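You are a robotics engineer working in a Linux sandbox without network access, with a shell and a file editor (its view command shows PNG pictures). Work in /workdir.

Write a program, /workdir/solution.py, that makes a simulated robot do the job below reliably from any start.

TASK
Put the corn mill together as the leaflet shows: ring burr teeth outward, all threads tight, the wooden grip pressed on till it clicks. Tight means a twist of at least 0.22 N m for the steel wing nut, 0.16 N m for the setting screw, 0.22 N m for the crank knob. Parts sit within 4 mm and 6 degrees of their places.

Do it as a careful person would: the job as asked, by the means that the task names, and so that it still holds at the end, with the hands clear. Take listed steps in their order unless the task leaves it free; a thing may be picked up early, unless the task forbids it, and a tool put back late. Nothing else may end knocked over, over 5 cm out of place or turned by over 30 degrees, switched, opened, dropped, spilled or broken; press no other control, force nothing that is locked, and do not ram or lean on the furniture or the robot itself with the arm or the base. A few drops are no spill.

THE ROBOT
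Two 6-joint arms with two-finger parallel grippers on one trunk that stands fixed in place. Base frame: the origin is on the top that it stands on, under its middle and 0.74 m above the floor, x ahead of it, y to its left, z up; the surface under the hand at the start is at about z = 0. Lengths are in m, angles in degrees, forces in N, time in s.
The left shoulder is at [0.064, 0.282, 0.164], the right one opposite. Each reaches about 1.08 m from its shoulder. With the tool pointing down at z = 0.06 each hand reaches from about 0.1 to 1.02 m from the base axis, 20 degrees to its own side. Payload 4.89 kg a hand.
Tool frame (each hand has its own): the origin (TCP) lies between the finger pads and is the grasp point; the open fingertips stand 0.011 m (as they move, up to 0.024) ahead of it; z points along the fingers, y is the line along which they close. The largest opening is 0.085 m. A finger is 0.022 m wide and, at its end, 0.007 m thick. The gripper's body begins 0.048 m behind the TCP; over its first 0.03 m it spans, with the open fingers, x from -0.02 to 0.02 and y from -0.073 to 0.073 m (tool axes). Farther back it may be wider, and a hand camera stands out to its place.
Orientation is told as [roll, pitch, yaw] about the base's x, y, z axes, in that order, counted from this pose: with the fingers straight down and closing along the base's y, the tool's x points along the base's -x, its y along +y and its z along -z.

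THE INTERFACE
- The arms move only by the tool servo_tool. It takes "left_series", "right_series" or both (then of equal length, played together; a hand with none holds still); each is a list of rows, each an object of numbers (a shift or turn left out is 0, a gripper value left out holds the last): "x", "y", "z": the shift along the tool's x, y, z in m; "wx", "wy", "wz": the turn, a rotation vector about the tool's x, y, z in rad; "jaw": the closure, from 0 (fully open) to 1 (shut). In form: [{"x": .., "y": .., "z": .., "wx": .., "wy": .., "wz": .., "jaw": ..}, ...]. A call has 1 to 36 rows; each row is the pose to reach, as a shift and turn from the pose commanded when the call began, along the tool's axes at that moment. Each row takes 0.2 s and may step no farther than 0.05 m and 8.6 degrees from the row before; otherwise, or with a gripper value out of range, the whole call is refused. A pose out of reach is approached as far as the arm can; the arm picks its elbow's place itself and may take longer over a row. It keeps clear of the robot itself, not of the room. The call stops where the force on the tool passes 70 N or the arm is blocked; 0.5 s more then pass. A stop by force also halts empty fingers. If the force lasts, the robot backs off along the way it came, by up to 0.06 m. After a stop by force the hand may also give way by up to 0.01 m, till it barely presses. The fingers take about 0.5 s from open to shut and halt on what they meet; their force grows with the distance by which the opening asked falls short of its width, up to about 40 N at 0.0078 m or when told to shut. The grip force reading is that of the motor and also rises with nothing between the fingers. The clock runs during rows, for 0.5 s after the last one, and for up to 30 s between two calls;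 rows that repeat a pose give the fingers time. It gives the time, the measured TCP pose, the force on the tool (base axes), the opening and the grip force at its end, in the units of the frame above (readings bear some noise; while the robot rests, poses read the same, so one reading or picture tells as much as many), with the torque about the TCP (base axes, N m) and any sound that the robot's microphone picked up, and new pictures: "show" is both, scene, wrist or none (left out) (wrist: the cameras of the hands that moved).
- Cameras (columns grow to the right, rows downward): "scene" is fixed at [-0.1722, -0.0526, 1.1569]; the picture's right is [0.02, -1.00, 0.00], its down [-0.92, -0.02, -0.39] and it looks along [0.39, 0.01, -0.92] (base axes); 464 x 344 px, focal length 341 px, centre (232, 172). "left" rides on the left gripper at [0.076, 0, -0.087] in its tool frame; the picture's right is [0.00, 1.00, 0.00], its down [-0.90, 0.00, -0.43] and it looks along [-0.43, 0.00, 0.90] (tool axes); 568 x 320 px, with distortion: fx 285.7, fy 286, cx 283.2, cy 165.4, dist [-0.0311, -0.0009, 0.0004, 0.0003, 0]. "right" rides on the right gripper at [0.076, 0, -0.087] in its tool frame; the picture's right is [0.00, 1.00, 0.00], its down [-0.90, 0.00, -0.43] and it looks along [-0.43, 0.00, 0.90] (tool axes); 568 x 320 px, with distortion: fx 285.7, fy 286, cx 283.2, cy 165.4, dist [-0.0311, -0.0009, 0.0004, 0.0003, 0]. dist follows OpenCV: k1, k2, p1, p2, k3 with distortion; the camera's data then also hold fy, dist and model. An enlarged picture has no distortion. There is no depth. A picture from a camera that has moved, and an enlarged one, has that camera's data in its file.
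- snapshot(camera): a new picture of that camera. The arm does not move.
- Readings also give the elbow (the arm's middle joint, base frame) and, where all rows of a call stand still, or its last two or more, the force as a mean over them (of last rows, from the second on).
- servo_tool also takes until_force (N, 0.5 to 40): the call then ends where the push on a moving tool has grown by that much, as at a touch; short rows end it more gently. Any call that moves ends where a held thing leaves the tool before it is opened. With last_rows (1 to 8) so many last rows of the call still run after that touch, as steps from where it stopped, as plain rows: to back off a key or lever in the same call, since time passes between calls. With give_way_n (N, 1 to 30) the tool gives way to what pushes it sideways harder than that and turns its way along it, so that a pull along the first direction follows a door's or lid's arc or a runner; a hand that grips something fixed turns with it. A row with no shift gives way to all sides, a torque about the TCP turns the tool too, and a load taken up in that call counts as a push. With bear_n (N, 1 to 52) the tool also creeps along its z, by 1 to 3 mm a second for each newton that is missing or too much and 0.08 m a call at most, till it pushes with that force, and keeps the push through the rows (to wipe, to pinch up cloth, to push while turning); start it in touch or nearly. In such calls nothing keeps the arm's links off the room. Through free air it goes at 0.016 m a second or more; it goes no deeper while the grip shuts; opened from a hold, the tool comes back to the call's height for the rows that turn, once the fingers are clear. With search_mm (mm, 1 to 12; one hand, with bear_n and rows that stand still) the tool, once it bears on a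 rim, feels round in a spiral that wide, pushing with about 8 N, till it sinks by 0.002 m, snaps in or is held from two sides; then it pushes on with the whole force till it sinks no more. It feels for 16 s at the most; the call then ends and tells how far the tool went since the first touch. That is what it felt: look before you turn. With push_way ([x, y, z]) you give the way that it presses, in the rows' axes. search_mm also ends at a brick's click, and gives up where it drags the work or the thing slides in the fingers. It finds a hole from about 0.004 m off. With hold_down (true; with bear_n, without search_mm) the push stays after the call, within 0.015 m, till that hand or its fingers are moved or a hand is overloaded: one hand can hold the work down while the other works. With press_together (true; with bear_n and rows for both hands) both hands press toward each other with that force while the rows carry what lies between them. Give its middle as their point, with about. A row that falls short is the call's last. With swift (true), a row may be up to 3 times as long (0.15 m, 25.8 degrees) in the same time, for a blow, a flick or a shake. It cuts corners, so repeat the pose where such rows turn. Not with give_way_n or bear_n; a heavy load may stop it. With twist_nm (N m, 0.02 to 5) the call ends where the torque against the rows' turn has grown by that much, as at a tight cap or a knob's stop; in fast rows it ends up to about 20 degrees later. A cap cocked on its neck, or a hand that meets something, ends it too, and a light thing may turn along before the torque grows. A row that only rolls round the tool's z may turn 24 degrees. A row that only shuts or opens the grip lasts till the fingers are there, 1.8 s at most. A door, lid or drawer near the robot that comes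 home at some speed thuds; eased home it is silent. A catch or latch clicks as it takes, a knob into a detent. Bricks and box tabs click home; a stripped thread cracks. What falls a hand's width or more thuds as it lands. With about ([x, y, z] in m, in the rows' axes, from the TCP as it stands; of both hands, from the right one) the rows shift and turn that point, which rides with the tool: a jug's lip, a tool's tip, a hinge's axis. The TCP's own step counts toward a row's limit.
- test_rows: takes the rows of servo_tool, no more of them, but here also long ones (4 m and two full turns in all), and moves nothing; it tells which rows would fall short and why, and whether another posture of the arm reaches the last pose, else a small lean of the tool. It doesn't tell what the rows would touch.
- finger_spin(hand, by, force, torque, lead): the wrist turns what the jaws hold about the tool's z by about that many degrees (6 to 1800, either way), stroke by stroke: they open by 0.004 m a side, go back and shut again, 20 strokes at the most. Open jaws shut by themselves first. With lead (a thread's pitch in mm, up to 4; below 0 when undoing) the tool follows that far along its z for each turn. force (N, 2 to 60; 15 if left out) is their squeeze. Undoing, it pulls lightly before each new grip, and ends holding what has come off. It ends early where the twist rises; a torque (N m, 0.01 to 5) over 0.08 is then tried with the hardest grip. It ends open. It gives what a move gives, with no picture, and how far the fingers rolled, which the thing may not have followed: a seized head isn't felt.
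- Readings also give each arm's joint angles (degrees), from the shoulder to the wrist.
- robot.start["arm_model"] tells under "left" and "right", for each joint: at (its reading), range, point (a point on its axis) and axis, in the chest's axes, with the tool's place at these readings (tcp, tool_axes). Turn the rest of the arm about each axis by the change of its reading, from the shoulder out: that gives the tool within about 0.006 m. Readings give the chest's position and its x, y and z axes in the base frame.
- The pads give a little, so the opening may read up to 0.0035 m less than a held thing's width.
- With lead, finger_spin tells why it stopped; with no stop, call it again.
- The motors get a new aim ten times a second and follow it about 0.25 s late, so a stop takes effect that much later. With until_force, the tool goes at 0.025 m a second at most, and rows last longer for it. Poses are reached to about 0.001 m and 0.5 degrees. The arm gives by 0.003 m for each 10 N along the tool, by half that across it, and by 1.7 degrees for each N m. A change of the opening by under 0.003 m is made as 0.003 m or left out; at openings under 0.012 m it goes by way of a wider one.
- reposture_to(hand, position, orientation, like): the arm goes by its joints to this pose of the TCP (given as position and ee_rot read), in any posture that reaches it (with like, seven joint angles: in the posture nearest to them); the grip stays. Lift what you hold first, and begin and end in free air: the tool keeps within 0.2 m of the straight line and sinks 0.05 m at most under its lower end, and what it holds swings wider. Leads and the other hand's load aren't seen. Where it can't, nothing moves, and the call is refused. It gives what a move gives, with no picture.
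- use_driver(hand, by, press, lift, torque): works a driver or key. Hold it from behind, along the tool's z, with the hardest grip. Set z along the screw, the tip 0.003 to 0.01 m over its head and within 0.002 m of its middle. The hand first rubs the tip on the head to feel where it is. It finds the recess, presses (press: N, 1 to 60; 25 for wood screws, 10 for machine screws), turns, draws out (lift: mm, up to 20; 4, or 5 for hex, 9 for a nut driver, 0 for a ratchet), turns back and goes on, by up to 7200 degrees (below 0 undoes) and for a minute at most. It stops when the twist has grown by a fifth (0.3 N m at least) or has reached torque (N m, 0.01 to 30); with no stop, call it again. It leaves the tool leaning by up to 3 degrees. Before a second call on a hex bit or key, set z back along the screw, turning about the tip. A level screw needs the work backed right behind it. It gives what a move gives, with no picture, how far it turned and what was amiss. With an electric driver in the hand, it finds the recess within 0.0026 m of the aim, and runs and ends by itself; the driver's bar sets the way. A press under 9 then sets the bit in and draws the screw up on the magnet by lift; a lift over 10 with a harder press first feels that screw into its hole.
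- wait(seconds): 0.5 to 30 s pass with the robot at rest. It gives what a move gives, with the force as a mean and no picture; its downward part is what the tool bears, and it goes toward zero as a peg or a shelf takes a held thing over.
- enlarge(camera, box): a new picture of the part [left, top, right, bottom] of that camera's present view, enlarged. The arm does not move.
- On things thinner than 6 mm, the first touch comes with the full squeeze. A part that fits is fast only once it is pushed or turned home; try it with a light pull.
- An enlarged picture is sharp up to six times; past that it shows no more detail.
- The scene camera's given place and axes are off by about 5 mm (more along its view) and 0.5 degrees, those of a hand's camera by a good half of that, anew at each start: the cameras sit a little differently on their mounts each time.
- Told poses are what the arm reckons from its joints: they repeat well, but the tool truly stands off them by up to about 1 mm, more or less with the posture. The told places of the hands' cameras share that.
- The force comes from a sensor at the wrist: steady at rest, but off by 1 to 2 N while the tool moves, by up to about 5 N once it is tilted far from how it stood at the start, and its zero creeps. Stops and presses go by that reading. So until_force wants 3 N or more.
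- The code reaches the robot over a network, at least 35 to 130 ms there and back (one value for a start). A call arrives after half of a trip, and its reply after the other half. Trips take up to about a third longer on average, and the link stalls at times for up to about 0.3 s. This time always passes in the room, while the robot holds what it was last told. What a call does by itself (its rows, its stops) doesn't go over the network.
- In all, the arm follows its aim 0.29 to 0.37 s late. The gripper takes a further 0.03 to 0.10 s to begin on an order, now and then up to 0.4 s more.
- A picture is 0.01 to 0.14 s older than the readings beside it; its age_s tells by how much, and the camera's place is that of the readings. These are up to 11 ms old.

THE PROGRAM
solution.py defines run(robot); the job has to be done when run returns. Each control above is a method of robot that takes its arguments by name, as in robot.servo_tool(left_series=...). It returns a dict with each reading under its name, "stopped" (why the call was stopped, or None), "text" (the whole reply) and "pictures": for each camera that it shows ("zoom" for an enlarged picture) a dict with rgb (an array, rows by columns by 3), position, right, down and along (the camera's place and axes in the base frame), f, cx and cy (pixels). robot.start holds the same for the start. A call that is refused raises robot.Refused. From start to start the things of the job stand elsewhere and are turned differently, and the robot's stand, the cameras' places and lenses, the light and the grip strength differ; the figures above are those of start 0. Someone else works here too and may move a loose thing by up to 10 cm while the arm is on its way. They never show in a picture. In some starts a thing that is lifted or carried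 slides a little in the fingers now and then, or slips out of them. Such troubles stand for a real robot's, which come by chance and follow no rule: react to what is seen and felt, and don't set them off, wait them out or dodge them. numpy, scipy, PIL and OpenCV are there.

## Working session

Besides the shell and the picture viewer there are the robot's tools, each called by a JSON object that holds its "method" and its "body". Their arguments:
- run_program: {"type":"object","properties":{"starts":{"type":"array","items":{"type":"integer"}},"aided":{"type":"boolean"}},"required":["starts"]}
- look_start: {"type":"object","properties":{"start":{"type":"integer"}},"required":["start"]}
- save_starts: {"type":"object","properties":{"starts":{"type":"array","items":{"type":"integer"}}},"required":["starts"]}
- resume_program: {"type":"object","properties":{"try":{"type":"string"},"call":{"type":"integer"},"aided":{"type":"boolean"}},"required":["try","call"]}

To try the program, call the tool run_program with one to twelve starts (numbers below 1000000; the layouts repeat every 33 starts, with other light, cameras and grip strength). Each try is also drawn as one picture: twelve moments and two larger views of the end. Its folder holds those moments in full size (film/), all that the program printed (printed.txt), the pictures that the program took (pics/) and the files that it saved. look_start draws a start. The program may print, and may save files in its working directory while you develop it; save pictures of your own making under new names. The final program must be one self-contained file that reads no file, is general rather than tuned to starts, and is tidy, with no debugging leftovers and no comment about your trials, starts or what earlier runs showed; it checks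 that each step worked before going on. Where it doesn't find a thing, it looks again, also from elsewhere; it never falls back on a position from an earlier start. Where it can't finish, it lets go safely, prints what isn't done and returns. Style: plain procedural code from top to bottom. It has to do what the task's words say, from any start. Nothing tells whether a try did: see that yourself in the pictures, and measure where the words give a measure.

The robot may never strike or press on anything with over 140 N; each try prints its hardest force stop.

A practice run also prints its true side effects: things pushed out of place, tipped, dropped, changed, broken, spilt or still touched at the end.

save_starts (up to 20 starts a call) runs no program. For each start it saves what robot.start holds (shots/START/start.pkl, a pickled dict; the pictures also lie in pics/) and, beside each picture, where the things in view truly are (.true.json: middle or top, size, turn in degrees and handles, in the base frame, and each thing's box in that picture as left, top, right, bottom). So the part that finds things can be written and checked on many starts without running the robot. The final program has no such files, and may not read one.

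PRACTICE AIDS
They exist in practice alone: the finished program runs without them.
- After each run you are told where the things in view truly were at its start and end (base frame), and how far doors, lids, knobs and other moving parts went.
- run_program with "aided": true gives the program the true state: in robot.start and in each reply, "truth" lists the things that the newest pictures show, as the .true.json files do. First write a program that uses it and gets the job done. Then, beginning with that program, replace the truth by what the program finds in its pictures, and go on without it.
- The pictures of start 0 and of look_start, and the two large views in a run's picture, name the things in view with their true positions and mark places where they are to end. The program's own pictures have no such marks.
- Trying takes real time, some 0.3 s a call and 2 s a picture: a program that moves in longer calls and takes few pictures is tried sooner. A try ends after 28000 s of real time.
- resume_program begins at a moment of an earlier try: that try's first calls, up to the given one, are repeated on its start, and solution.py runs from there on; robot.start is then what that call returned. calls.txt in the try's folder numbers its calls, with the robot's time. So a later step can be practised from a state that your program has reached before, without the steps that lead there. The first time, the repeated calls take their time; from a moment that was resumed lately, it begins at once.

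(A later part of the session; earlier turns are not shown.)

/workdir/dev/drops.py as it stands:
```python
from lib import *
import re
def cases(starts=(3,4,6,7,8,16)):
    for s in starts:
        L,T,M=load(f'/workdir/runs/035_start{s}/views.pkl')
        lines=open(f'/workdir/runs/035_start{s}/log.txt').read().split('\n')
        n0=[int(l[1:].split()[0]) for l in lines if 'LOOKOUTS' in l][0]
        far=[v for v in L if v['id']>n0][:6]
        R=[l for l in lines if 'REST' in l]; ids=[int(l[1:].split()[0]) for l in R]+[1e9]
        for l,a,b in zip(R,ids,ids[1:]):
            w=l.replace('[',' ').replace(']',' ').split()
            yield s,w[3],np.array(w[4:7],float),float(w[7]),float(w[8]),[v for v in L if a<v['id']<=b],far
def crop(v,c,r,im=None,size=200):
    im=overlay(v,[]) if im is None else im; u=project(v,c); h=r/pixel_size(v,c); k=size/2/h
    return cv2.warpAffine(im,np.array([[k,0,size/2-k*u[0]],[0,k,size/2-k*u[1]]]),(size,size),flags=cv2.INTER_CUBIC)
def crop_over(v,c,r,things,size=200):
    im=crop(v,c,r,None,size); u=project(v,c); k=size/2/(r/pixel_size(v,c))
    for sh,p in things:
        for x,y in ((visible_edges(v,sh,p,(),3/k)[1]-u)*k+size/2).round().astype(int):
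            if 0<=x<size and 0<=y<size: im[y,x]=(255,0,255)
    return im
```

```bash
cd /workdir && sed -n 1,300p dev/s7_steps.py
```

```text
# ---------------------------------------------------------------- watching the work at the mill

def seating(carrier, pose, clear, mouth, home, slack=3.5):
    """A part's place on its carrier, and four heights (mm) over it.

    At clear the part is free of the mill, at mouth it meets its carrier, below home it is on.
    Within slack its step is done; the hub burr and the yoke are drawn home later, by the threads.
    """
    return {"carrier": carrier, "pose": pose, "clear": clear * MM, "mouth": mouth * MM, "home": home * MM,
            "slack": slack * MM}


# in the leaflet's order
SEATS = {
    "ring": seating("mill", shift(x=-0.5 * MM), 90, 9.4, 7.5),
    "auger": seating("mill", shift(z=-89.4 * MM), 190, 164.4, 66),
    "hub": seating("auger", shift(z=100 * MM), 90, 21, 9, 9),
    "yoke": seating("mill", shift(z=50.4 * MM), 60, 25.6, 9, 9),
    "nut 1": seating("mill", STUDS[0] @ shift(z=58.2 * MM), 55, 17.8, 9),
    "nut 2": seating("mill", STUDS[1] @ shift(z=58.2 * MM), 55, 17.8, 9),
    "screw": seating("yoke", shift(z=19 * MM), 63, 27.8, 12.2),
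    "crank": seating("auger", shift(z=-35.7 * MM) @ turn(X, 180), 65, 30, 4),
    "knob": seating("auger", shift(z=-49 * MM) @ turn(X, 180), 50, 16.6, 11),
    "grip": seating("crank", CRANK_PIN @ shift(z=13.5 * MM), 75, 44.5, 20, 6),
    "hopper": seating("mill", THROAT @ shift(z=34 * MM), 55, 18, 4),
}
# how far a part that is on may have moved: mm along and degrees about its x, y and z
PLAY = {"ring": [2, 2, 3, 4, 4, 0], "auger": [0.7, 0.7, 0.7, 0.1, 0.1, 5], "hub": [2, 2, 3, 3, 3, 0],
        "yoke": [1, 1, 2, 2, 3, 1], "nut": [1, 1, 3, 2, 2, 15], "screw": [1, 1, 3, 3, 3, 15],
        "crank": [1, 1, 3, 2, 3, 8], "knob": [1, 1, 3, 3, 3, 15], "grip": [2, 3, 4, 2, 2, 0],
        "hopper": [2, 2, 3, 4, 4, 0]}
SOCKET = [box(-9, 9, -9, 9, 0, 0, hollow=True)]


def on_mill(pose):
    return state["things"]["mill"] @ pose


def in_mill(pose):
    return inverse(state["things"]["mill"]) @ pose


def seat_of(name):
    """Where a part belongs, as its carrier stands now, set square to the mill."""
    seat = in_mill(state["things"][SEATS[name]["carrier"]] @ SEATS[name]["pose"])
    return on_mill(frame(seat[:3, 3], np.round(seat[:3, 2]), seat[:3, 0]))


def loads():
    return [(shape_of(state["held"][hand][0]), load_pose(hand)) for hand in HANDS if state["held"][hand]]


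def showing(name, pose):
    """The points of a part at pose that lie outside the mill's body."""
    points = apply(pose, outline_of(name, 5 * MM))
    body = [tube(-122.6, 9.4, 26)]
    return spread_out(points[distance_to(points, body, state["things"]["mill"]) > 0], 60)


def watch(hand, points, coming=(), liking=Z):
    """Puts the hand's camera where it sees points well, clear of the other hand's coming poses."""
    coming = [*coming, aim(other(hand))]
    taken = np.vstack([all_balls(other(hand), min(postures(other(hand), pose), default=joints(other(hand)),
                                                  key=lambda angles: effort_to(other(hand), angles)), 0.06)
                       for pose in coming])
    screens = placed(["mill", "leaflet"]) + [(finger_shape(0.035), coming[0])]
    other_way = unit((coming[0] @ CAMERA)[:3, 3] - points.mean(0))
    options = viewpoints(hand, points, screens, (0.24, 0.3, 0.36), (15, 35, 55, 70))
    options.sort(key=lambda option: -option[0] - option[1] @ liking - length(np.cross(option[1], other_way)))
    if opening_of(hand) < 0.08:
        set_jaws(hand, WIDE_OPEN)
    for _, _, angles in options:
        if (ball_gaps(all_balls(hand, angles, WIDE_OPEN), taken) > 0.04
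                and clearance(hand, angles, WIDE_OPEN)[0] > 0.02):
            return travel(hand, angles)
    raise Trouble(f"the {hand} hand has no place to watch from")


def mill_view(hand, target, radius):
    """A picture whose camera's place is set right by the mill that it shows."""
    view, mill = picture(hand, target, radius), state["things"]["mill"]
    seen, share = fit([view], SHAPES["mill"], mill, [1, 1, 1, 0.1, 0.1, 0.1], placed(state["fitted"]) + loads(), 2.5)
    log('  anchor', hand, mm(inverse(mill) @ seen), round(share, 2))
    if share > 0.4:
        view["told"] = mill @ inverse(seen) @ view["told"]
    return view


def both_views(points):
    target = (points.min(0) + points.max(0)) / 2
    return [mill_view(hand, target, np.clip(length(points - target).max() + 0.02, 0.045, 0.08)) for hand in HANDS]


def see_load(hand, views, thorough):
    """Fits the pose of what the hand holds to new pictures."""
    name, in_hand = state["held"][hand]
    axes = in_hand[:3, :3] ** 2
    play = np.r_[[3, 1.5, 3] @ axes, [3, 8, 3] @ axes]
    play[5] *= PERIOD[kind_of(name)] > 90
    slides = [np.eye(4)] + thorough * [shift(z=6 * MM), shift(x=6 * MM), shift(x=-6 * MM), turn(Y, 10), turn(Y, -10)]
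    starts = [tool_pose(hand) @ slide @ in_hand for slide in slides]
    pose, share = best_fit(views, shape_of(name), starts, play, others_than(name), 4.0)
    log('load', name, mm(inverse(in_hand) @ inverse(tool_pose(hand)) @ pose), round(share, 2), 'at', mm(in_mill(pose)))
    if share < 0.4:
        raise Trouble(f"the {name} is not seen in the fingers")
    state["held"][hand] = (name, inverse(tool_pose(hand)) @ pose)


def see_part(name, views, changes=(), play=None):
    """Fits a part on the mill to new pictures, also trying these changes; tells whether it is there."""
    starts = [state["things"][name] @ change for change in (np.eye(4), *changes)]
    pose, share = best_fit(views, shape_of(name), starts, play or PLAY[kind_of(name)], others_than(name) + loads())
    log('see', name, mm(in_mill(pose)), round(share, 2))
    if share > 0.45:
        state["things"][name] = pose
    return share > 0.45


def other_turns(name):
    """The turns about its axis by which a part on the mill may differ from how it was last seen."""
    period = PERIOD[kind_of(name)]
    angles = {"crank": range(-48, 49, 4), "yoke": ()}.get(name, range(20, period, 20))
    return [turn(Z, wrap(angle, period)) for angle in angles]


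def near_seat(name, pose):
    """How high a part at pose stands over its seat, if it is in line with that."""
    offset = inverse(seat_of(name)) @ pose
    return offset[2, 3] if length(offset[:2, 3]) < 0.015 else np.inf


def sits(name):
    """Whether a part, as it was last seen, is down in its seat and square to it."""
    pose = state["things"][name]
    lean = np.degrees(np.arccos(min(1, pose[:3, 2] @ seat_of(name)[:3, 2])))
    log('sits', name, mm(inverse(seat_of(name)) @ pose), round(lean, 1))
    return near_seat(name, pose) < SEATS[name]["slack"] and lean < 6


# ---------------------------------------------------------------- putting parts on

def works_at(name, poses, opening=0.05):
    """Whether the arm that fits this part has room at all these poses, the mill apart."""
    hand, ignore = hand_for(name), (*HANDS, "mill", name, *state["fitted"])
    return all(any(clearance(hand, angles, opening, None, ignore)[0] > 6 * MM for angles in postures(hand, pose))
               for pose in poses)


def best_turn(name, in_hand, heights=None, first=0.0):
    """The turn about its seat that leaves the arm room for a part held so, with the hand uppermost."""
    heights = heights or (SEATS[name]["clear"], SEATS[name]["home"] - 0.01)
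    liking = Z + 0.02 * X - 0.05 * side_of(hand_for(name)) * Y
    options = []
    for angle in first + np.arange(0, 360, {"auger": 90, "hub": 90, "yoke": 180, "crank": 90}.get(name, 15)):
        seat = seat_of(name) @ turn(Z, angle)
        tools = [tool_for(seat @ shift(z=height), in_hand) for height in heights]
        between_studs, down_or_away = abs(tools[0][2, 1]) > 0.99, seat[2, 0] > seat[0, 0]
        if {"ring": between_studs, "crank": down_or_away}.get(name, True):
            options.append((-apply(tools[0], (0.04, 0, -0.2)) @ liking, angle, tools))
    for _, angle, tools in sorted(options):
        cramped = kind_of(name) in THREADS and room_around(hand_at(tools[-1], 0.04)[None], [name]) < 0
        if not cramped and works_at(name, tools):
            return turn(Z, angle)


def choose_turn(hand):
    state["turn"] = best_turn(*state["held"][hand])
    if state["turn"] is None:
        raise Trouble(f"the arm has no room with the {state['held'][hand][0]} as it is held")


def over_seat(hand, height, aside=np.eye(4)):
    """The tool's pose that has its load this high over its seat."""
    name, in_hand = state["held"][hand]
    return tool_for(seat_of(name) @ aside @ state["turn"] @ shift(z=height), in_hand)


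def height_of(hand):
    return (inverse(seat_of(state["held"][hand][0])) @ load_pose(hand))[2, 3]


def find_socket(hand):
    """Sees how the square socket in the face of the hub burr is turned."""
    pose = load_pose(hand)
    views = [picture(other(hand), pose[:3, 3], 0.03)]
    square, share = best_fit(views, SOCKET, [pose @ turn(Z, angle) for angle in range(0, 90, 15)],
                             [1, 1, 0.1, 0, 0, 10], reach=2.0)
    log('socket', mm(inverse(pose) @ square), round(share, 2))
    if share < 0.45:
        raise Trouble("the socket of the hub burr is not to be seen")
    state["held"][hand] = ("hub", state["held"][hand][1] @ turn(Z, heading((inverse(pose) @ square)[:3, 0])))
    choose_turn(hand)


def offer(name, hand):
    """Brings the part just before its carrier, and sees exactly how the two stand."""
    carrier, clear, mouth = (SEATS[name][key] for key in ("carrier", "clear", "mouth"))
    choose_turn(hand)
    go_to(hand, over_seat(hand, clear))
    points = showing(name, over_seat(hand, mouth) @ state["held"][hand][1])
    watch(other(hand), points, [over_seat(hand, height) for height in (mouth, SEATS[name]["home"] - 0.01)],
          0.5 * Z - (1.5 if name == "hub" else 0.3) * seat_of(name)[:3, 2])
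    see_load(hand, both_views(showing(name, load_pose(hand))), True)
    if name == "hub":
        find_socket(hand)
        go_to(hand, over_seat(hand, clear))
    for _ in range(3):
        before = over_seat(hand, mouth + 5 * MM)
        settle(hand, before, -seat_of(name)[:3, 2])
        views = both_views(points)
        if name in ("screw", "crank", "grip") and not see_part(carrier, views):
            raise Trouble(f"the {carrier} is not where it was")
        see_load(hand, views, False)
        if gap(before, over_seat(hand, mouth + 5 * MM))[0] < 1.5 * MM:
            return


def insert(hand, home, deepest=-3 * MM, force=7):
    """Pushes the load down its seat till it stops below home; where it sticks, tries a little aside."""
    spiral = [(0, 0)] + [(ring, 30 * ring + angle) for ring in (1, 2, 3) for angle in range(0, 360, 60)]
    lowest, middle, aside, tried = np.inf, np.eye(4), np.eye(4), 0
    while tried < len(spiral):
        entered = lowest < SEATS[state["held"][hand][0]]["mouth"] - 6 * MM
        probe(hand, over_seat(hand, deepest, aside), force + entered * min(tried, 9), 0.01)
        height = height_of(hand)
        log('push', mm(inverse(seat_of(state['held'][hand][0])) @ load_pose(hand)), np.round(reading(hand, 'force') @ seat_of(state['held'][hand][0])[:3, :3], 1))
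        if height < home:
            return
        if height < lowest - 1.5 * MM:
            lowest, middle, tried = height, aside, 0
        ring, angle = spiral[tried]
        aside, tried = middle @ shift(*apply(turn(Z, angle), ring * 0.7 * MM * X)), tried + 1
        probe(hand, over_seat(hand, height + 2 * MM, aside), 2 * force)
    raise Trouble(f"the {state['held'][hand][0]} does not go on")


def leave(hand, spare=14 * MM, back=0.04):
    """Lets go of the load on the mill and draws the hand back."""
    state["fitted"].add(state["held"][hand][0])
    let_go(hand, spare)
    glide(hand, aim(hand) @ shift(z=-back))


def lower_crank(crank, slack):
    """Swings the left hand round the mill's axis till the crank hangs plumb, as far as the arm has room."""
    def swung(pose, angle):
        return on_mill(turn(Z, angle) @ in_mill(pose))

    off = heading(in_mill(crank)[:3, 0])
    angles = list(takewhile(lambda angle: works_at(state["held"]["left"][0], [swung(aim("left"), angle)]),
                            np.linspace(0, -off, int(abs(off) / 2) + 2)))
    log('lower', off, angles[-1:])
    if abs(off) > slack and angles:
        follow("left", [swung(aim("left"), angle) for angle in angles], until_force=20)
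        for name in {"auger", "hub", "crank"} & set(state["things"]):
            state["things"][name] = swung(state["things"][name], angles[-1])


def fetch(name, hand):
    """Takes a part by a hold that will do to put it on; where there is none, first moves or rights the part."""
    kind = kind_of(name)
    for _ in range(8):
        if name not in state["things"]:
            look_for(name)
        clear_way(name)
        if name not in state["things"]:
            continue
        holds = all_round(name, HOLDS[kind])
        if kind in THREADS:
            holds += [hold for hold in spare_holds(name) if hold["pose"][2, 2] < 0.49]
        way = way_to_take(name, hand, holds, lambda hold: best_turn(name, inverse(hold["pose"])) is not None)
        if way is None:
            move_aside(name)
        elif take(name, hand, way):
            return
    raise Trouble(f"the {name} can't be picked up")


def put_on(name):
    """Takes a part from the table and sticks it on its carrier."""
    hand, home = hand_for(name), SEATS[name]["home"]
    fetch(name, hand)
    offer(name, hand)
    state["clicked"] = False
    if name == "auger":
        insert(hand, home, home - 4 * MM, 10)
        probe(hand, shift(z=-3 * MM) @ aim(hand), 4)
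    else:
        insert(hand, home, force=4 if name == "ring" else 7)
    if name == "crank":
        lower_crank(load_pose(hand), 25)
    if name == "grip":
        lower_crank(state["things"]["crank"], 2)
    leave(hand, back=0.08 if name == "auger" else 0.04)


# ---------------------------------------------------------------- bringing parts home

def press_ring():
```

```bash
cd /workdir && sed -n 300,570p dev/s7_steps.py
```

```text
def press_ring():
    """Pushes the ring burr against the flange with a fingertip on either side."""
    seat = seat_of("ring")
    presses = [seat @ frame((0, 0, 0), hold["pose"][:3, 2], hold["pose"][:3, 0]) @ shift(z=-fingertip(0.065))
               for hold in turned(HOLDS["ring"], [90])]
    go_to("right", *[shift(*0.045 * seat[:3, 2]) @ press for press in presses])
    before = aim("right")
    set_jaws("right", 0.065)
    probe("right", shift(*-0.04 * seat[:3, 2]) @ before, 6, 0.008)
    glide("right", shift(*0.045 * seat[:3, 2]) @ before)
    state["things"]["ring"] = seat


def push_auger():
    """Takes the auger, which lies half in the barrel, by its square and pushes it through the bearing."""
    def square_hold(roll):
        for hold in tilted([grasp(13.6, (0, 0, 102), -Z, X, 18)], SLANTS):
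            state["turn"] = best_turn("auger", inverse(hold["pose"]), (0.1, 0.05, 0), roll)
            if state["turn"] is not None:
                return hold, seat_of("auger") @ state["turn"]
        raise Trouble("the arm has no room to push the auger in")

    hold, seat = square_hold(0)
    set_jaws("right", 0.05)
    go_to("right", seat @ shift(z=0.1) @ hold["pose"])
    views = both_views(showing("auger", state["things"]["auger"]))
    if not see_part("auger", views, other_turns("auger"), [3, 2, 3, 3, 5, 12]):
        raise Trouble("the auger is not in the barrel")
    hold, seat = square_hold(wrap(heading(in_mill(state["things"]["auger"])[:3, 0]), 90))
    goal = seat @ shift(*apply(inverse(seat) @ state["things"]["auger"], 0.11 * Z) - 0.11 * Z)
    set_jaws("right", hold["opening"])
    go_to("right", goal @ shift(z=0.03) @ hold["pose"])
    glide("right", goal @ hold["pose"], 5)
    set_jaws("right", 0)
    forget("auger", state["things"]["auger"])
    state["held"]["right"] = ("auger", inverse(hold["pose"]))
    glide("right", over_seat("right", height_of("right")), 15)
    insert("right", 1.5 * MM, force=12)
    leave("right", 0.03, 0.08)


def press_grip():
    """Pushes on the end of the wooden grip with the shut fingertips till it clicks."""
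    seat = frame(seat_of("grip")[:3, 3], seat_of("grip")[:3, 2], Z)
    presses = [seat @ frame((0, 0, 0), apply(turn(Y, slope), -Z), X) @ shift(x=-11 * MM, z=-fingertip(0))
               for slope in (35, 50, 65)]
    set_jaws("left", 0)
    go_to("left", *[shift(*0.105 * seat[:3, 2]) @ press for press in presses
                    if works_at("grip", [shift(*0.07 * seat[:3, 2]) @ press], 0)])
    before = aim("left")
    for force, speed in ((25, 0.008), (40, 0.008), (40, 0.016)):
        probe("left", shift(*-0.06 * seat[:3, 2]) @ before, force, speed)
        log('press', mm(inverse(before) @ tool_pose('left')), reading('left', 'force'), state["clicked"])
        if state["clicked"]:
            break
    probe("left", before, 40)
    state["things"]["grip"] = seat
    if not state["clicked"]:
        raise Trouble("the grip has not clicked")


# the twist (N m) that each thread needs, and the hold by which it is turned
THREADS = {"nut": (0.22, grasp(14, (0, 0, 3.5), -Z, X, 34)), "screw": (0.16, grasp(16, (0, 0, 3.7), -Z, X, 38)),
           "knob": (0.22, grasp(32.5, (3.1, 0, 5), -Z, Y, 26))}


def turning_room(name):
    """How the hand turns a part: its axis, how far (degrees) that slants, and the roll at mid stroke.

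    The axis slants from the thread's no more than the arm needs for room and to keep its wrist bent.
    """
    hand, seat, hold = hand_for(name), seat_of(name), THREADS[kind_of(name)][1]
    upright = frame(seat[:3, 3], seat[:3, 2], Z) @ turn(Z, -heading(hold["pose"][:3, 0]))
    for slant, way, middle in product((0, 1, 2, 3, 6, 9, 12, 15, 18, 22, 26), (1, -1), (0, 25, -25, 50, -50)):
        axis = turned_about(upright, apply(seat, 10 * MM * Z), Z, way * slant) @ shift(z=0.2 * slant * MM)
        rolls = middle + np.linspace(-0.55, 0.55, 9) * PERIOD[kind_of(name)]
        poses = [axis @ turn(Z, -roll) @ hold["pose"] for roll in rolls]
        if (works_at(name, [poses[4] @ shift(z=-0.035), *poses], hold["opening"])
                and abs(hanging_posture(hand, poses[4])[5]) > 2.8):
            return axis, slant, middle
    raise Trouble(f"the arm has no room to turn the {name}")


def twist_on(hand, axis):
    """The mean of a few readings of the torque that the hand bears about the axis."""
    twists = []
    for _ in range(3):
        call("wait", seconds=0.5)
        lever = tool_pose(hand)[:3, 3] - axis[:3, 3]
        twists.append((reading(hand, "moment") + np.cross(lever, reading(hand, "force"))) @ axis[:3, 2])
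    log('    twists', np.round(twists, 2), reading(hand, "force"))
    return np.mean(twists)


def turn_tight(name):
    """Turns a part down its thread, stroke by stroke, till the twist is well over what it needs."""
    hand, period, (twist, hold) = hand_for(name), PERIOD[kind_of(name)], THREADS[kind_of(name)]
    axis, slant, middle = turning_room(name)
    seat, first, last, free = seat_of(name), middle - period / 2, middle + period / 2, 0.4 * slant * MM
    log('turning', name, slant, middle)

    def at(roll, lift=0.0):
        return axis @ shift(z=lift) @ turn(Z, -roll) @ hold["pose"]

    def arc(start, end, lift):
        return [at(roll, lift) for roll in np.linspace(start, end, int(abs(end - start) / (8 if name == "knob" else 15)) + 2)]

    def stroke(roll):
        """Turns on from roll, in small steps once the twist rises; gives the roll reached and whether that is tight."""
        while roll < last and servo(hand, arc(roll, last, -1.5 * MM), twist_nm=1.5 * twist)["short"]:
            stop = -heading((inverse(axis) @ aim(hand) @ inverse(hold["pose"]))[:3, 0])
            for roll in np.arange(stop + 3, last + 9, 3):
                servo(hand, [at(roll, -MM)])
                felt = twist_on(hand, seat) - unloaded
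                log('twist', round(roll), round(felt, 2), opening_of(hand))
                if felt > 1.5 * twist:
                    return roll, True
                if felt < 0.6 * twist and roll > stop + 8:
                    break
        log('stroke', opening_of(hand), reading(hand, "force"), reading(hand, "moment"))
        return max(roll, last), False

    set_jaws(hand, hold["opening"])
    if name != "knob":
        watch(other(hand), showing(name, axis), [at(middle), at(middle, 0.035), *arc(first, last, 0)])
    go_to(hand, at(middle, 0.035))
    glide(hand, at(middle, free), 6)
    start = middle + wrap(-middle - heading((inverse(axis) @ state["things"][name])[:3, 0]), period)
    servo(hand, arc(middle, start, free) + [at(start)])
    unloaded = twist_on(hand, seat)
    for roll in [start] + [first] * (3600 // period):
        set_jaws(hand, 0)
        if opening_of(hand) < 2 * MM:
            raise Trouble(f"the {name} is not between the fingers")
        roll, tight = stroke(roll)
        if tight:
            servo(hand, [aim(hand)] * 2 + arc(roll, middle, free), [hold["opening"]])
            glide(hand, at(middle, 0.035))
            state["things"][name] = frame(seat[:3, 3], seat[:3, 2], (axis @ turn(Z, -roll))[:3, 0])
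            return
        servo(hand, [at(roll, free)] * 2 + arc(roll, first, free) + [at(first)], [hold["opening"]])
    raise Trouble(f"the {name} does not get tight")


def tighten_knob():
    """Turns the crank knob tight while the right hand keeps the auger from turning, by the hub burr's boss."""
    hold = grasp(30, (-4, 0, 20.8), apply(turn(Y, -15), -X), Z, 16)
    seat = frame(seat_of("hub")[:3, 3], seat_of("hub")[:3, 2], Z)
    set_jaws("right", hold["opening"])
    go_to("right", *[seat @ each["pose"] @ shift(z=-0.06) for each in either_way([hold])])
    above = aim("right")
    settle("right", above @ shift(z=0.01))
    glide("right", above @ shift(z=0.06), 6)
    set_jaws("right", 0)
    log('boss', opening_of('right'), reading('right', 'force'))
    if abs(opening_of("right") - hold["width"]) > 3 * MM:
        raise Trouble("the hub burr is not between the fingers")
    turn_tight("knob")
    set_jaws("right", hold["opening"])
    glide("right", above)
    watch("right", showing("crank", state["things"]["crank"]), liking=0.3 * Z + Y)


def bring_home(name):
    if name == "ring":
        press_ring()
    elif name == "auger":
        push_auger()
    elif name == "grip":
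        press_grip()
    elif kind_of(name) in THREADS:
        if not is_seen(name):
            raise Trouble(f"the {name} has not stayed on")
        if name == "knob":
            tighten_knob()
        else:
            turn_tight(name)


# ---------------------------------------------------------------- the job

def is_seen(name):
    """Fits a part on the mill to pictures from where the hands are; tells whether it is there."""
    slides = [shift(z=slide * MM) for slide in (-6, 6, 12)]
    return see_part(name, both_views(showing(name, state["things"][name])), other_turns(name) + slides)


def look_again(name):
    """Brings both cameras to a part on the mill and fits it anew; tells whether it is there."""
    pose = state["things"][name]
    for hand in (hand_for(name), other(hand_for(name))):
        watch(hand, showing(name, pose), liking=0.5 * Z + pose[:3, 2])
    return is_seen(name)


def is_on(name):
    """Whether a part that was last on its carrier is still there."""
    pose = state["things"].get(name, state["last seen"].get(name))
    if pose is None or near_seat(name, pose) > SEATS[name]["mouth"]:
        return False
    state["things"][name] = pose
    state["fitted"].add(name)
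    if not look_again(name):
        forget(name, pose)
    return name in state["fitted"]


def free_hands():
    """After a mishap: leaves on the mill what is on, puts other loads on the table, and draws the hands back."""
    for hand in HANDS:
        state["aims"][hand] = tool_pose(hand)
        if not state["held"][hand]:
            if clearance(hand, joints(hand), opening_of(hand), ignore=HANDS)[0] < 0.01:
                set_jaws(hand, opening_of(hand) + 16 * MM)
                probe(hand, aim(hand) @ shift(z=-0.04), 20)
            continue
        name = state["held"][hand][0]
        height = near_seat(name, load_pose(hand)) if SEATS[name]["carrier"] in ("mill", *state["fitted"]) else np.inf
        if height < SEATS[name]["home"] + 5 * MM * (name == "auger"):
            leave(hand)
            continue
        if height < SEATS[name]["clear"]:
            probe(hand, shift(*(SEATS[name]["clear"] - height) * seat_of(name)[:3, 2]) @ aim(hand), 25)
        park(other(hand))
        put_aside(hand, best_way_up(name, inverse(state["held"][hand][1]), opening_of(hand))[0])
        forget(name, state["things"][name])


def fit_part(name):
    """Puts a part on, brings it home and sees that it sits; after a mishap, tries again from where things are."""
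    for attempt in range(10):
        try:
            if attempt:
                free_hands()
            if not is_on(name):
                if name == "grip" and not look_again("crank"):
                    raise Trouble("the crank is not to be seen")
                put_on(name)
            bring_home(name)
            if not (is_seen(name) and sits(name) or look_again(name) and sits(name)):
                raise Trouble(f"the {name} does not sit in its place")
            log('DONE', name)
            return
        except Trouble as trouble:
            log('TROUBLE', trouble)
            print(f"{name}, attempt {attempt + 1}: {trouble}")
    raise Trouble(f"the {name} could not be fitted")


def run(robot):
    begin(robot)
    to_do = list(SEATS)
    try:
        survey()
        log_things()
        while to_do:
            fit_part(to_do[0])
            to_do.pop(0)
    except Trouble as trouble:
        log('TROUBLE', trouble)
        print(f"Stopped, as {trouble}. Not done: {', '.join(to_do)}.")
    with suppress(Trouble):
        free_hands()
    for hand in HANDS:
        with suppress(Trouble):
            if state["held"][hand]:
                set_down(hand, aim(hand)[2, 3])
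            park(hand)
```

```bash
cd /workdir && cat dev/s5_look.py dev/s1_shapes.py
```

```text
# ---------------------------------------------------------------- looking round

# where a camera stands, and the place on the table that it looks at; the first three make the survey
LOOKOUTS = {
    "right": [((0.20, -0.17, 0.55), (0.15, -0.27)), ((0.43, -0.30, 0.55), (0.48, -0.33)),
              ((0.30, -0.06, 0.55), (0.27, -0.02)), ((0.30, -0.32, 0.40), (0.36, -0.02)),
              ((0.42, -0.12, 0.50), (0.56, -0.14)), ((0.40, -0.52, 0.55), (0.45, -0.56))],
    "left": [((0.20, 0.17, 0.55), (0.15, 0.28)), ((0.40, 0.34, 0.55), (0.44, 0.35)),
             ((0.42, 0.04, 0.55), (0.49, -0.02)), ((0.38, 0.34, 0.40), (0.34, 0.02)),
             ((0.55, 0.32, 0.55), (0.68, 0.28)), ((0.24, 0.08, 0.50), (0.05, 0.05))]}


def views_from(hand, sights, target, radius):
    """Pictures of target from those of the sights (eye, up) that the hand can get to."""
    return [look_from(hand, eye, target, up, radius) for eye, up in sights
            if has_room(hand, sighting_pose(eye, target, up), 0.015)]


def look_out(hand, index):
    eye, target = LOOKOUTS[hand][index]
    return views_from(hand, [(eye, -X)], np.r_[target, 0], 0.19)


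def note(name, views, least):
    """Searches the views for a thing, first the usual way up, and notes where it is."""
    ways_up = WAYS_UP[kind_of(name)]
    sureness, pose = search(name, views, ways_up[:1])[0]
    if sureness < 0.3 and ways_up[1:]:
        sureness, pose = search(name, views, ways_up)[0]
    log('note', name, round(sureness, 2), pose[:3, 3], round(pose[2, 2], 2))
    if sureness > least:
        state["things"][name] = pose
    return sureness > least


def calibrate(hand, views):
    """Fits the mill, and how the hand's camera sits on its mount, to these views and the earlier ones."""
    mount, mill = state["mounts"][hand], state["things"]["mill"]
    mount["views"] += views
    for reach in (6.0, 2.0):
        mill, share = fit(mount["views"], SHAPES["mill"], mill, play_on_table(mill, 5, 3, 1.0, 0.2),
                          placed(state["fitted"]), reach, [mount])
    if share < 0.5:
        raise Trouble("the mill is not where it seemed to be")
    change = mill @ inverse(state["things"]["mill"])
    for name in ("mill", *state["fitted"]):
        state["things"][name] = change @ state["things"][name]


def survey():
    """Finds the mill and the things round it."""
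    outermost_first = sorted(HANDS, key=lambda hand: -joints(hand)[0])
    views = [view for hand in outermost_first for view in look_out(hand, 0)]
    note("hopper", views, 0.4)
    for hand in HANDS:
        park(other(hand))
        views += look_out(hand, 1) + look_out(hand, 2)
        if "mill" not in state["things"] and not note("mill", views, 0.2):
            raise Trouble("the mill is not to be seen")
        middle = apply(state["things"]["mill"], (-0.02, 0, -0.03))
        inward = side_of(hand) * Y
        above = [(middle + (0.03, 0, 0.38), -X), (middle + (-0.09, 0, 0.36) - 0.05 * inward, inward - 0.3 * X),
                 (middle + 0.34 * Z - 0.2 * inward, -inward), (middle + 0.28 * Z - 0.22 * inward, Z)]
        note("leaflet", views, 0.15)
        close = views_from(hand, above, middle, 0.11)
        calibrate(hand, close)
        views += close
    for name in THINGS[1:]:
        note(name, views, 0.2)
    # which face of the ring burr is up can only be told from close by
    if "ring" in state["things"]:
        forget("ring", state["things"]["ring"])


def viewpoints(hand, points, screens, distances, leans):
    """Postures in which the hand's camera sees points: what each is worth, the way to it from them, and it."""
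    target = (points.min(0) + points.max(0)) / 2
    options = []
    for far, lean, yaw in product(distances, leans, range(0, 360, 30)):
        way = apply(turn(Z, yaw) @ turn(Y, lean), Z)
        eye = target + far * way
        worth = -2 * hidden(points, eye, screens).mean() - 4 * far
        options += [(worth - effort_to(hand, angles) / 500, way, angles) for up in (X, -X, Y, -Y)
                    for angles in postures(hand, sighting_pose(eye, target, up + 0.5 * Z)) if abs(angles[5]) > 15]
    return options


def examine(name, pose):
    """Looks at what seems to be a thing from three sides: how sure it is to be that, and its pose."""
    middle, radius = middle_of(name, pose)
    points, views, ways = spread_out(apply(pose, outline_of(name)), 40), [], []
    for hand in hands_near(middle):
        clear_for(hand)
        options = viewpoints(hand, points, others_than(name, pose), (0.24, 0.3, 0.38), (12, 30, 42))
        while options and len(views) < 3:
            options.sort(key=lambda option: option[0] + min([0.7, *[length(option[1] - way) for way in ways]])
                         - 3 * abs(option[1][2] - 0.87))
            _, way, angles = options.pop()
            if clearance(hand, angles, WIDE_OPEN)[0] > 0.02:
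                travel(hand, angles)
                views.append(picture(hand, middle, radius + 0.025))
                ways.append(way)
        if len(views) == 3:
            break
    return make_out(name, views, middle) if views else (0.0, pose)


def hands_near(place):
    return HANDS if place[1] > 0 else HANDS[::-1]


def clear_for(hand):
    """Gets the other arm out of the way, and the hand's fingers out of its camera's sight."""
    park(other(hand))
    if opening_of(hand) < 0.08:
        set_jaws(hand, WIDE_OPEN)


def take_stock(view, views):
    """Finds the loose things again that a new view shows to have moved."""
    for name in THINGS[2:]:
        pose = state["things"].get(name)
        if pose is not None and name not in state["fitted"]:
            points = apply(pose, outline_of(name))
            pixels = project(view, points)
            if (in_picture(view, pixels).all() and sample(uncovered(view, others_than(name)), pixels[None]).min() > 0
                    and overlap(name, [view], pose) < 0.25):
                log('gone', name)
                forget(name, pose)
                note(name, views, 0.3)


def look_for(name):
    """Looks over the table till it finds a thing, first where it was last, and sees how it lies."""
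    last = state["last seen"].get(name, shift(0.3))[:3, 3] * [1, 1, 0]
    views, examined = [], []
    for tour, hand in product(([None, 1, 2, 0], [3, 4, 5]), hands_near(last)):
        for index in tour:
            clear_for(hand)
            over = np.clip(last - 0.04 * X, (0.2, -0.35, 0.48), (0.45, 0.35, 0.48))
            for view in views_from(hand, [(over, -X)], last, 0.17) if index is None else look_out(hand, index):
                views.append(view)
                take_stock(view, views)
                for sureness, pose in search(name, views, WAYS_UP[kind_of(name)]):
                    middle = middle_of(name, pose)[0]
                    if sureness > max(0.3 - 0.02 * len(views), 0.1) and all(
                            length(middle - place) > 0.03 for place, _, _ in examined):
                        log('candidate', name, round(sureness, 2), middle)
                        examined.append((middle, *examine(name, pose)))
                        log_truth(name)
                        break
                _, sureness, pose = max(examined, key=lambda each: each[1], default=(None, 0, None))
                if sureness > 0.38 - 0.015 * len(views):
                    state["things"][name] = pose
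                    return
    raise Trouble(f"the {name} is nowhere to be seen")


# ---------------------------------------------------------------- shapes

def tube(z0, z1, r0, r1=None, bore=0.0, bore1=None, pose=np.eye(4), rims=(1, 1)):
    """A piece of a cone or cylinder about z; rims says at which ends an edge shows."""
    r1 = r0 if r1 is None else r1
    bore1 = bore if bore1 is None else bore1
    reach = max(r0, r1) * MM
    return {"z": np.array([z0, z1]) * MM, "r": np.array([r0, r1]) * MM,
            "bore": np.array([bore, bore1]) * MM, "pose": pose, "rims": rims,
            "corners": reach * np.array([[1, 1], [-1, 1], [-1, -1], [1, -1]])}


def prism(corners, z0, z1, pose=np.eye(4), hollow=False):
    """A convex outline (anticlockwise) drawn along z; a hollow one has edges but hides nothing."""
    return {"z": np.array([z0, z1]) * MM, "corners": np.array(corners) * MM, "pose": pose,
            "hollow": hollow}


def box(x0, x1, y0, y1, z0, z1, pose=np.eye(4), hollow=False):
    return prism([(x1, y1), (x0, y1), (x0, y0), (x1, y0)], z0, z1, pose, hollow)


def wings(scale, half_thickness):
    outline = scale * np.array([(7, 3), (12.5, 4.3), (20, 12), (19, 18), (15, 20), (11, 19.5), (5, 10)])
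    return [prism(outline, -half_thickness, half_thickness, turn(Z, side) @ turn(X, 90))
            for side in (0, 180)]


# The mill's frame lies in the face of its flange, z along the axis toward the burr end, x up.
# A part's frame lies in the face that goes on first, z pointing away from the mill.
AXIS_HEIGHT = 135 * MM
STUDS = (shift(y=-62 * MM), shift(y=62 * MM))
THROAT = shift(z=-56.6 * MM) @ turn(Y, 90)
CRANK_PIN = shift(x=-95 * MM)
SHAPES = {
    "mill": [tube(0, 9.4, 25.3, bore=22.3), tube(-7, 0, 49.8), tube(-99.7, -7, 27, rims=(1, 0)),
             tube(-122.6, -99.7, 16.7, bore=9, rims=(1, 0)),
             tube(0, 52.1, 30, bore=25.7, pose=THROAT, rims=(0, 1)),
             box(-10, 10, -72, 72, -6.7, -0.3), box(-133.2, -125.2, -53.7, 53.7, -104.3, 13),
             tube(-103, -28, 16, pose=shift(z=-45 * MM) @ turn(Y, 90), rims=(0, 0)),
             *[tube(0, 50.4, 7.9, 6.9, pose=stud) for stud in STUDS],
             *[tube(50.4, 76, 2.7, pose=stud, rims=(0, 1)) for stud in STUDS]],
    "ring": [tube(0, 9, 45.9, bore=26.8)],
    "auger": [tube(-65.6, -49, 3.8, rims=(1, 0)), box(-5.2, 5.2, -5.2, 5.2, -47, -35.7),
              tube(-35.7, 0, 8, rims=(1, 0)), tube(0, 5, 18, 20), tube(5, 96.6, 13, rims=(0, 0)),
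              tube(96.6, 100, 20), box(-6.8, 6.8, -6.8, 6.8, 100, 121)],
    "hub": [tube(0, 7.2, 45.9), tube(7.2, 27.1, 14.9)],
    "yoke": [box(-14, 14, -73.8, 73.8, 0, 7.5), tube(7.5, 18.8, 11, bore=5.5),
             *[tube(7.49, 7.5, 3.65, pose=stud, rims=(0, 1)) for stud in STUDS]],
    "nut": [tube(0, 8.7, 7.2, 6.85, bore=3.25), *wings(0.86, 1.6)],
    "screw": [tube(-28, 0, 3.4, rims=(1, 0)), tube(0, 3, 8.45, rims=(1, 0)),
              tube(3, 12.1, 8.45, 5.8, rims=(0, 1)), *wings(1.0, 1.8)],
    "crank": [tube(0, 13.7, 16), box(-5.5, 5.5, -5.5, 5.5, 13.7, 13.7, hollow=True),
              box(-95, 0, -7.5, 7.5, 2, 10), tube(0, 13.5, 14, pose=CRANK_PIN),
              tube(13.5, 58, 4.9, pose=CRANK_PIN)],
    "knob": [tube(0, 6, 8.9, bore=4.1), tube(6.1, 19.7, 10.5, rims=(0, 1)),
             tube(7, 20.2, 9.8, rims=(0, 0)), tube(20.19, 20.2, 4.1, rims=(0, 1)),
             *[tube(6, 19.9, 6.7, pose=turn(Z, lobe) @ shift(x=12.6 * MM)) for lobe in (0, 120, 240)]],
    "grip": [tube(0, 25, 12.5, 14.5, bore=5.5, rims=(1, 0)), tube(25, 48, 14.5, rims=(0, 0)),
             tube(48, 66, 14.5, 13.6, rims=(0, 0)), tube(66, 71.1, 13.6, 8.5, rims=(0, 1))],
    "hopper": [tube(0, 15, 22.4, bore=20, rims=(1, 0)), tube(15, 18, 24, bore=20, rims=(0, 1)),
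               tube(18, 77.7, 26, 60, bore=24, bore1=56.2, rims=(0, 0)), tube(77.7, 90, 60, bore=56.2)],
    "block": [box(-30, 30, -30, 30, 0, 36), tube(35.99, 36, 4.9, rims=(0, 1))],
    "leaflet": [prism([(-96, 0), (96, 0), (42, 265)], -210, 210, turn(X, 90))],
}


def shape_of(name):
    return SHAPES[kind_of(name)]


def kind_of(name):
    return name.split()[0]


def fingertip(opening):
    """How far (m) the fingertips stand ahead of the TCP at this opening (m)."""
    return (np.sqrt(57.15 ** 2 - (opening / MM / 2 - 4.9) ** 2) - 43) * 0.95 * MM + 11 * MM


def finger_shape(opening):
    inner, tip = opening / MM / 2, fingertip(opening) / MM
    pad = [(inner, tip), (inner, tip - 40), (inner + 24, tip - 40), (inner + 7, tip)]
    across = turn(Z, 90) @ turn(X, 90)
    return [solid for side in (0, 180) for solid in (
        prism(pad, -11, 11, turn(Z, side) @ across),
        box(-20, 20, inner, inner + 31, -78, tip - 38, turn(Z, side)))]


def distance_to(points, shape, pose):
    """Roughly how far points lie outside a shape (below 0: inside)."""
    nearest = np.full(points.shape[:-1], np.inf)
    for solid in shape:
        local, z = apply(inverse(pose @ solid["pose"]), points), solid["z"]
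        if "r" in solid:
            radius = length(local[..., :2])
            aside = radius - np.interp(local[..., 2], z, solid["r"])
            if solid["bore"].any():
                aside = np.maximum(aside, np.interp(local[..., 2], z, solid["bore"]) - radius)
        else:
            normals = unit(np.roll(solid["corners"], -1, axis=0) - solid["corners"])[:, ::-1] * [1, -1]
            aside = (local[..., :2] @ normals.T - (normals * solid["corners"]).sum(1)).max(-1)
        beyond = np.maximum(z[0] - local[..., 2], local[..., 2] - z[1])
        nearest = np.minimum(nearest, np.hypot(aside.clip(0), beyond.clip(0))
                             + np.maximum(aside, beyond).clip(max=0))
    return nearest


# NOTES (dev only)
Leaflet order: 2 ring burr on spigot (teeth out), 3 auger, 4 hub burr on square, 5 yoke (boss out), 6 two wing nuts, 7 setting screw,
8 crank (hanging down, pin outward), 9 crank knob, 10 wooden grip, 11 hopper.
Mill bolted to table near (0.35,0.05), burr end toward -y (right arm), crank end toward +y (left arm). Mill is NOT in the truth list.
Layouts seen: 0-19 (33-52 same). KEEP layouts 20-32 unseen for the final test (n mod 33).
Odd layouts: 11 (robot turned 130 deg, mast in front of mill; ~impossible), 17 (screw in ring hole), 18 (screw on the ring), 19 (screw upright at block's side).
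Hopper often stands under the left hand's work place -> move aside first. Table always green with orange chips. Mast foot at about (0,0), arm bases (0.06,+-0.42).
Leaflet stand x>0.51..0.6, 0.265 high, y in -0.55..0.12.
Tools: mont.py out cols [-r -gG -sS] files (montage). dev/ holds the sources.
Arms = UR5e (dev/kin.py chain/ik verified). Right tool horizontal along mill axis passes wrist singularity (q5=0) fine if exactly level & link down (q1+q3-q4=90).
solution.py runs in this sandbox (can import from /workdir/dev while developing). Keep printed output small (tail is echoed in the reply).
A row that falls short (self-collision/reach) gives NO 'stopped'; commanded pose = where it got. Resync aim from readings. Poses reached with ~0.4mm/0.15deg noise per move. Elbow >157 deg is limited.
```

```bash
cd /workdir && grep -c "slipped out" runs/036_start*/log.txt; grep -hE "TROUBLE|CRASH" runs/036_start*/log.txt | sed 's/^[^T]*TROUBLE//' | sort | uniq -c | sort -rn | head -30; cat dev/ed.py; cat data/sol_dev.py; cat data/sol_right.py; cat dev/t_hold.py
```

```text
runs/036_start0/log.txt:3
runs/036_start13/log.txt:0
runs/036_start16/log.txt:0
runs/036_start17/log.txt:0
runs/036_start18/log.txt:2
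runs/036_start19/log.txt:1
runs/036_start3/log.txt:0
runs/036_start5/log.txt:0
runs/036_start7/log.txt:4
runs/036_start8/log.txt:2
      1 [407 892s] CRASH Traceback (most recent call last):
      1  the yoke has slipped out of the fingers wall 766 cpu 53 MB 328 robot 789
      1  the yoke has slipped out of the fingers wall 410 cpu 33 MB 323 robot 427
      1  the screw does not sit in its place wall 1480 cpu 104 MB 325 robot 1586
      1  the screw does not sit in its place wall 1442 cpu 99 MB 325 robot 1543
      1  the screw does not sit in its place wall 1402 cpu 94 MB 325 robot 1499
      1  the screw does not sit in its place wall 1363 cpu 88 MB 325 robot 1456
      1  the screw does not sit in its place wall 1326 cpu 83 MB 325 robot 1413
      1  the screw does not sit in its place wall 1288 cpu 78 MB 325 robot 1370
      1  the screw does not sit in its place wall 1246 cpu 72 MB 325 robot 1322
      1  the screw does not sit in its place wall 1204 cpu 66 MB 325 robot 1274
      1  the screw does not sit in its place wall 1168 cpu 61 MB 325 robot 1230
      1  the screw does not sit in its place wall 1127 cpu 55 MB 325 robot 1181
      1  the screw could not be fitted wall 1480 cpu 104 MB 325 robot 1586
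      1  the ring has slipped out of the fingers wall 187 cpu 22 MB 323 robot 176
      1  the right hand has met something wall 1461 cpu 93 MB 323 robot 1596
      1  the right hand has met something wall 1439 cpu 90 MB 323 robot 1570
      1  the right hand has met something wall 1419 cpu 87 MB 323 robot 1544
      1  the right hand has met something wall 1397 cpu 84 MB 323 robot 1518
      1  the right hand has met something wall 1375 cpu 80 MB 323 robot 1492
      1  the right hand has met something wall 1354 cpu 77 MB 323 robot 1466
      1  the right hand has met something wall 1334 cpu 74 MB 323 robot 1440
      1  the right hand has met something wall 1314 cpu 71 MB 323 robot 1414
      1  the right hand has met something wall 1292 cpu 68 MB 323 robot 1388
      1  the right hand has met something wall 1270 cpu 65 MB 323 robot 1359
      1  the nut 1 has slipped out of the fingers wall 519 cpu 40 MB 323 robot 551
      1  the left hand has met something wall 2501 cpu 112 MB 328 robot 2312
      1  the left arm has no room where it has to go wall 3722 cpu 378 MB 364 robot 4028
      1  the left arm has no room where it has to go wall 3716 cpu 376 MB 364 robot 4023
      1  the left arm has no room where it has to go wall 3712 cpu 375 MB 364 robot 4018
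def edit(f,*pairs):
    s=open('/workdir/dev/'+f).read()
    for a,b in pairs:
        assert s.count(a)>=1,(f,a); s=s.replace(a,b)
    open('/workdir/dev/'+f,'w').write(s)
def swap(f,start,end,new):
    s=open('/workdir/dev/'+f).read(); a=s.index(start); b=s.index(end,a+1) if end else len(s); open('/workdir/dev/'+f,'w').write(s[:a]+new+s[b:])
import sys; sys.path.insert(0,'/workdir/dev')
from lib import run
import sys; sys.path.insert(0,'/workdir/dev')
from lib import *
import lib, traceback
def nominal(n): return state['things']['mill'] if n=='mill' else nominal(SEATS[n]['carrier'])@SEATS[n]['pose']
lib.seat_of=nominal
lib.LIMIT[0]=2400
def tilt_of(n): return round(np.degrees(np.arccos(state['things'][n][2,2])))
def upset(n,h,rng):
    """carry the part over a free place, turned far from its usual way up, and let it fall"""
    k=kind_of(n); ih=state['held'][h][1]
    for _ in range(400):
        tilt=rng.uniform(*{'hopper':(50,110),'ring':(115,160),'hub':(110,160),'screw':(0,180),'nut':(60,150)}.get(k,(90,160)))
        rest=resting(k,tilt,rng.uniform(0,360)); rest=shift(*-middle_of(n,rest)[0][:2])@rest
        place=free_places(n,rest)[rng.integers(25)]
        goal=shift(*place)@shift(z=rng.uniform(0.03,0.15))@turn(Z,rng.uniform(0,360))@rest@inverse(ih)
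        A=[a for a in has_room(h,goal,0.015) if a[5]>20]
        if A and place[0]<0.5:
            travel(h,A[0]); p=load_pose(h); state['held'][h]=None; forget(n,p)
            set_jaws(h,WIDE_OPEN); glide(h,aim(h)@shift(z=-0.03),20) if has_room(h,aim(h)@shift(z=-0.03),0.005) else 0; park(h); log('DROP',n,round(tilt),p[:3,3].round(3)); return
    raise Trouble('no upset')
def run(robot):
    begin(Spy(robot))
    rng=np.random.default_rng(int(abs(robot.start['left_position'][0])*1e4))
    try:
        survey(); check_things()
        for n in rng.permutation(['hopper','hub','ring','yoke','crank','knob','nut 1','screw']).tolist():
            h=hand_for(n)
            for phase in ('upset','right'):
                for attempt in range(2):
                    try:
                        free_hands()
                        fetch(n,h)
                        if phase=='upset': upset(n,h,rng)
                        else:
                            log('DONE',n,'used',[u for u in state['used pinches'] if u[0]==n]); park(other(h))
                            put_aside(h,best_way_up(n,inverse(state['held'][h][1]),opening_of(h))[0])
                        break
                    except Trouble as e: log('TROUBLE',n,e)
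    except Exception: log('CRASH',traceback.format_exc())
    finally: dump()
from drops import *
import sys,time
unsnap('035_start10')
mill=state['things']['mill']; mill[1,3]=0; lf=shift(0.677,-0.2)
state['held']=dict.fromkeys(HANDS); state['failed holds']=[]; state['fitted']=set()
state['things']={'mill':mill,'leaflet':lf}
for h in HANDS: state['readings'][h+'_joint angles']=rest_of(h); state['readings'][h+'_grip_width']=0.085
import lib
def fake_travel(h,a): state['last']=a
lib.travel=fake_travel; lib.set_down=lambda h,d:None
deg=lambda v:round(np.degrees(np.arccos(np.clip(v,-1,1))))
for kind in sys.argv[1].split(','):
    n=kind+' 1'*(kind=='nut')
    for m in takewhile(lambda m:m!=n,SEATS): state['things'][m]=seat_of(m); state['fitted'].add(m)
    for w in WAYS_UP[kind]+[(180,0)]*(kind=='ring'):
        out=[]
        for yaw in (10,130,250):
            t0=time.time()
            state['things'][n]=shift(0.42,-0.28*side_of(hand_for(n)))@turn(Z,yaw)@resting(kind,*w)
            H=[{**h,'up':u,'cost':h['cost']+c} for h in spare_holds(n) for u,c in [best_way_up(n,inverse(as_held(n,h)),h['width'])]]; ways=[(h,x) for h in HANDS for x in [way_to_take(n,h,H)] if x]
            direct=way_to_take(n,hand_for(n),all_round(n,HOLDS[kind])+(spare_holds(n) if kind in THREADS else []),lambda hold: best_turn(n, inverse(hold['pose'])) is not None)
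            if not ways: out.append(f'NONE({len(H)})'); continue
            h,x=min(ways,key=lambda e:e[1]['cost']); P=state['things'].pop(n)@x['pose']
            state['held'][h]=(n,as_held(n,x))
            try: put_aside(h,x['up']); ok=''
            except Trouble: ok='NOROOM'
            state['held'][h]=None
            out.append(f"{'D%d/%d '%(deg(-direct['pose'][2,2]),direct['width']*1e3) if direct else '-'}{h[0]} w{x['width']*1e3:.0f} pick{deg(-P[2,2])} up{deg(x['up'][2])} put{deg(-x['up']@as_held(n,x)[2,:3])} {ok} {time.time()-t0:.1f}s")
        print(kind,w,' | '.join(out))
```

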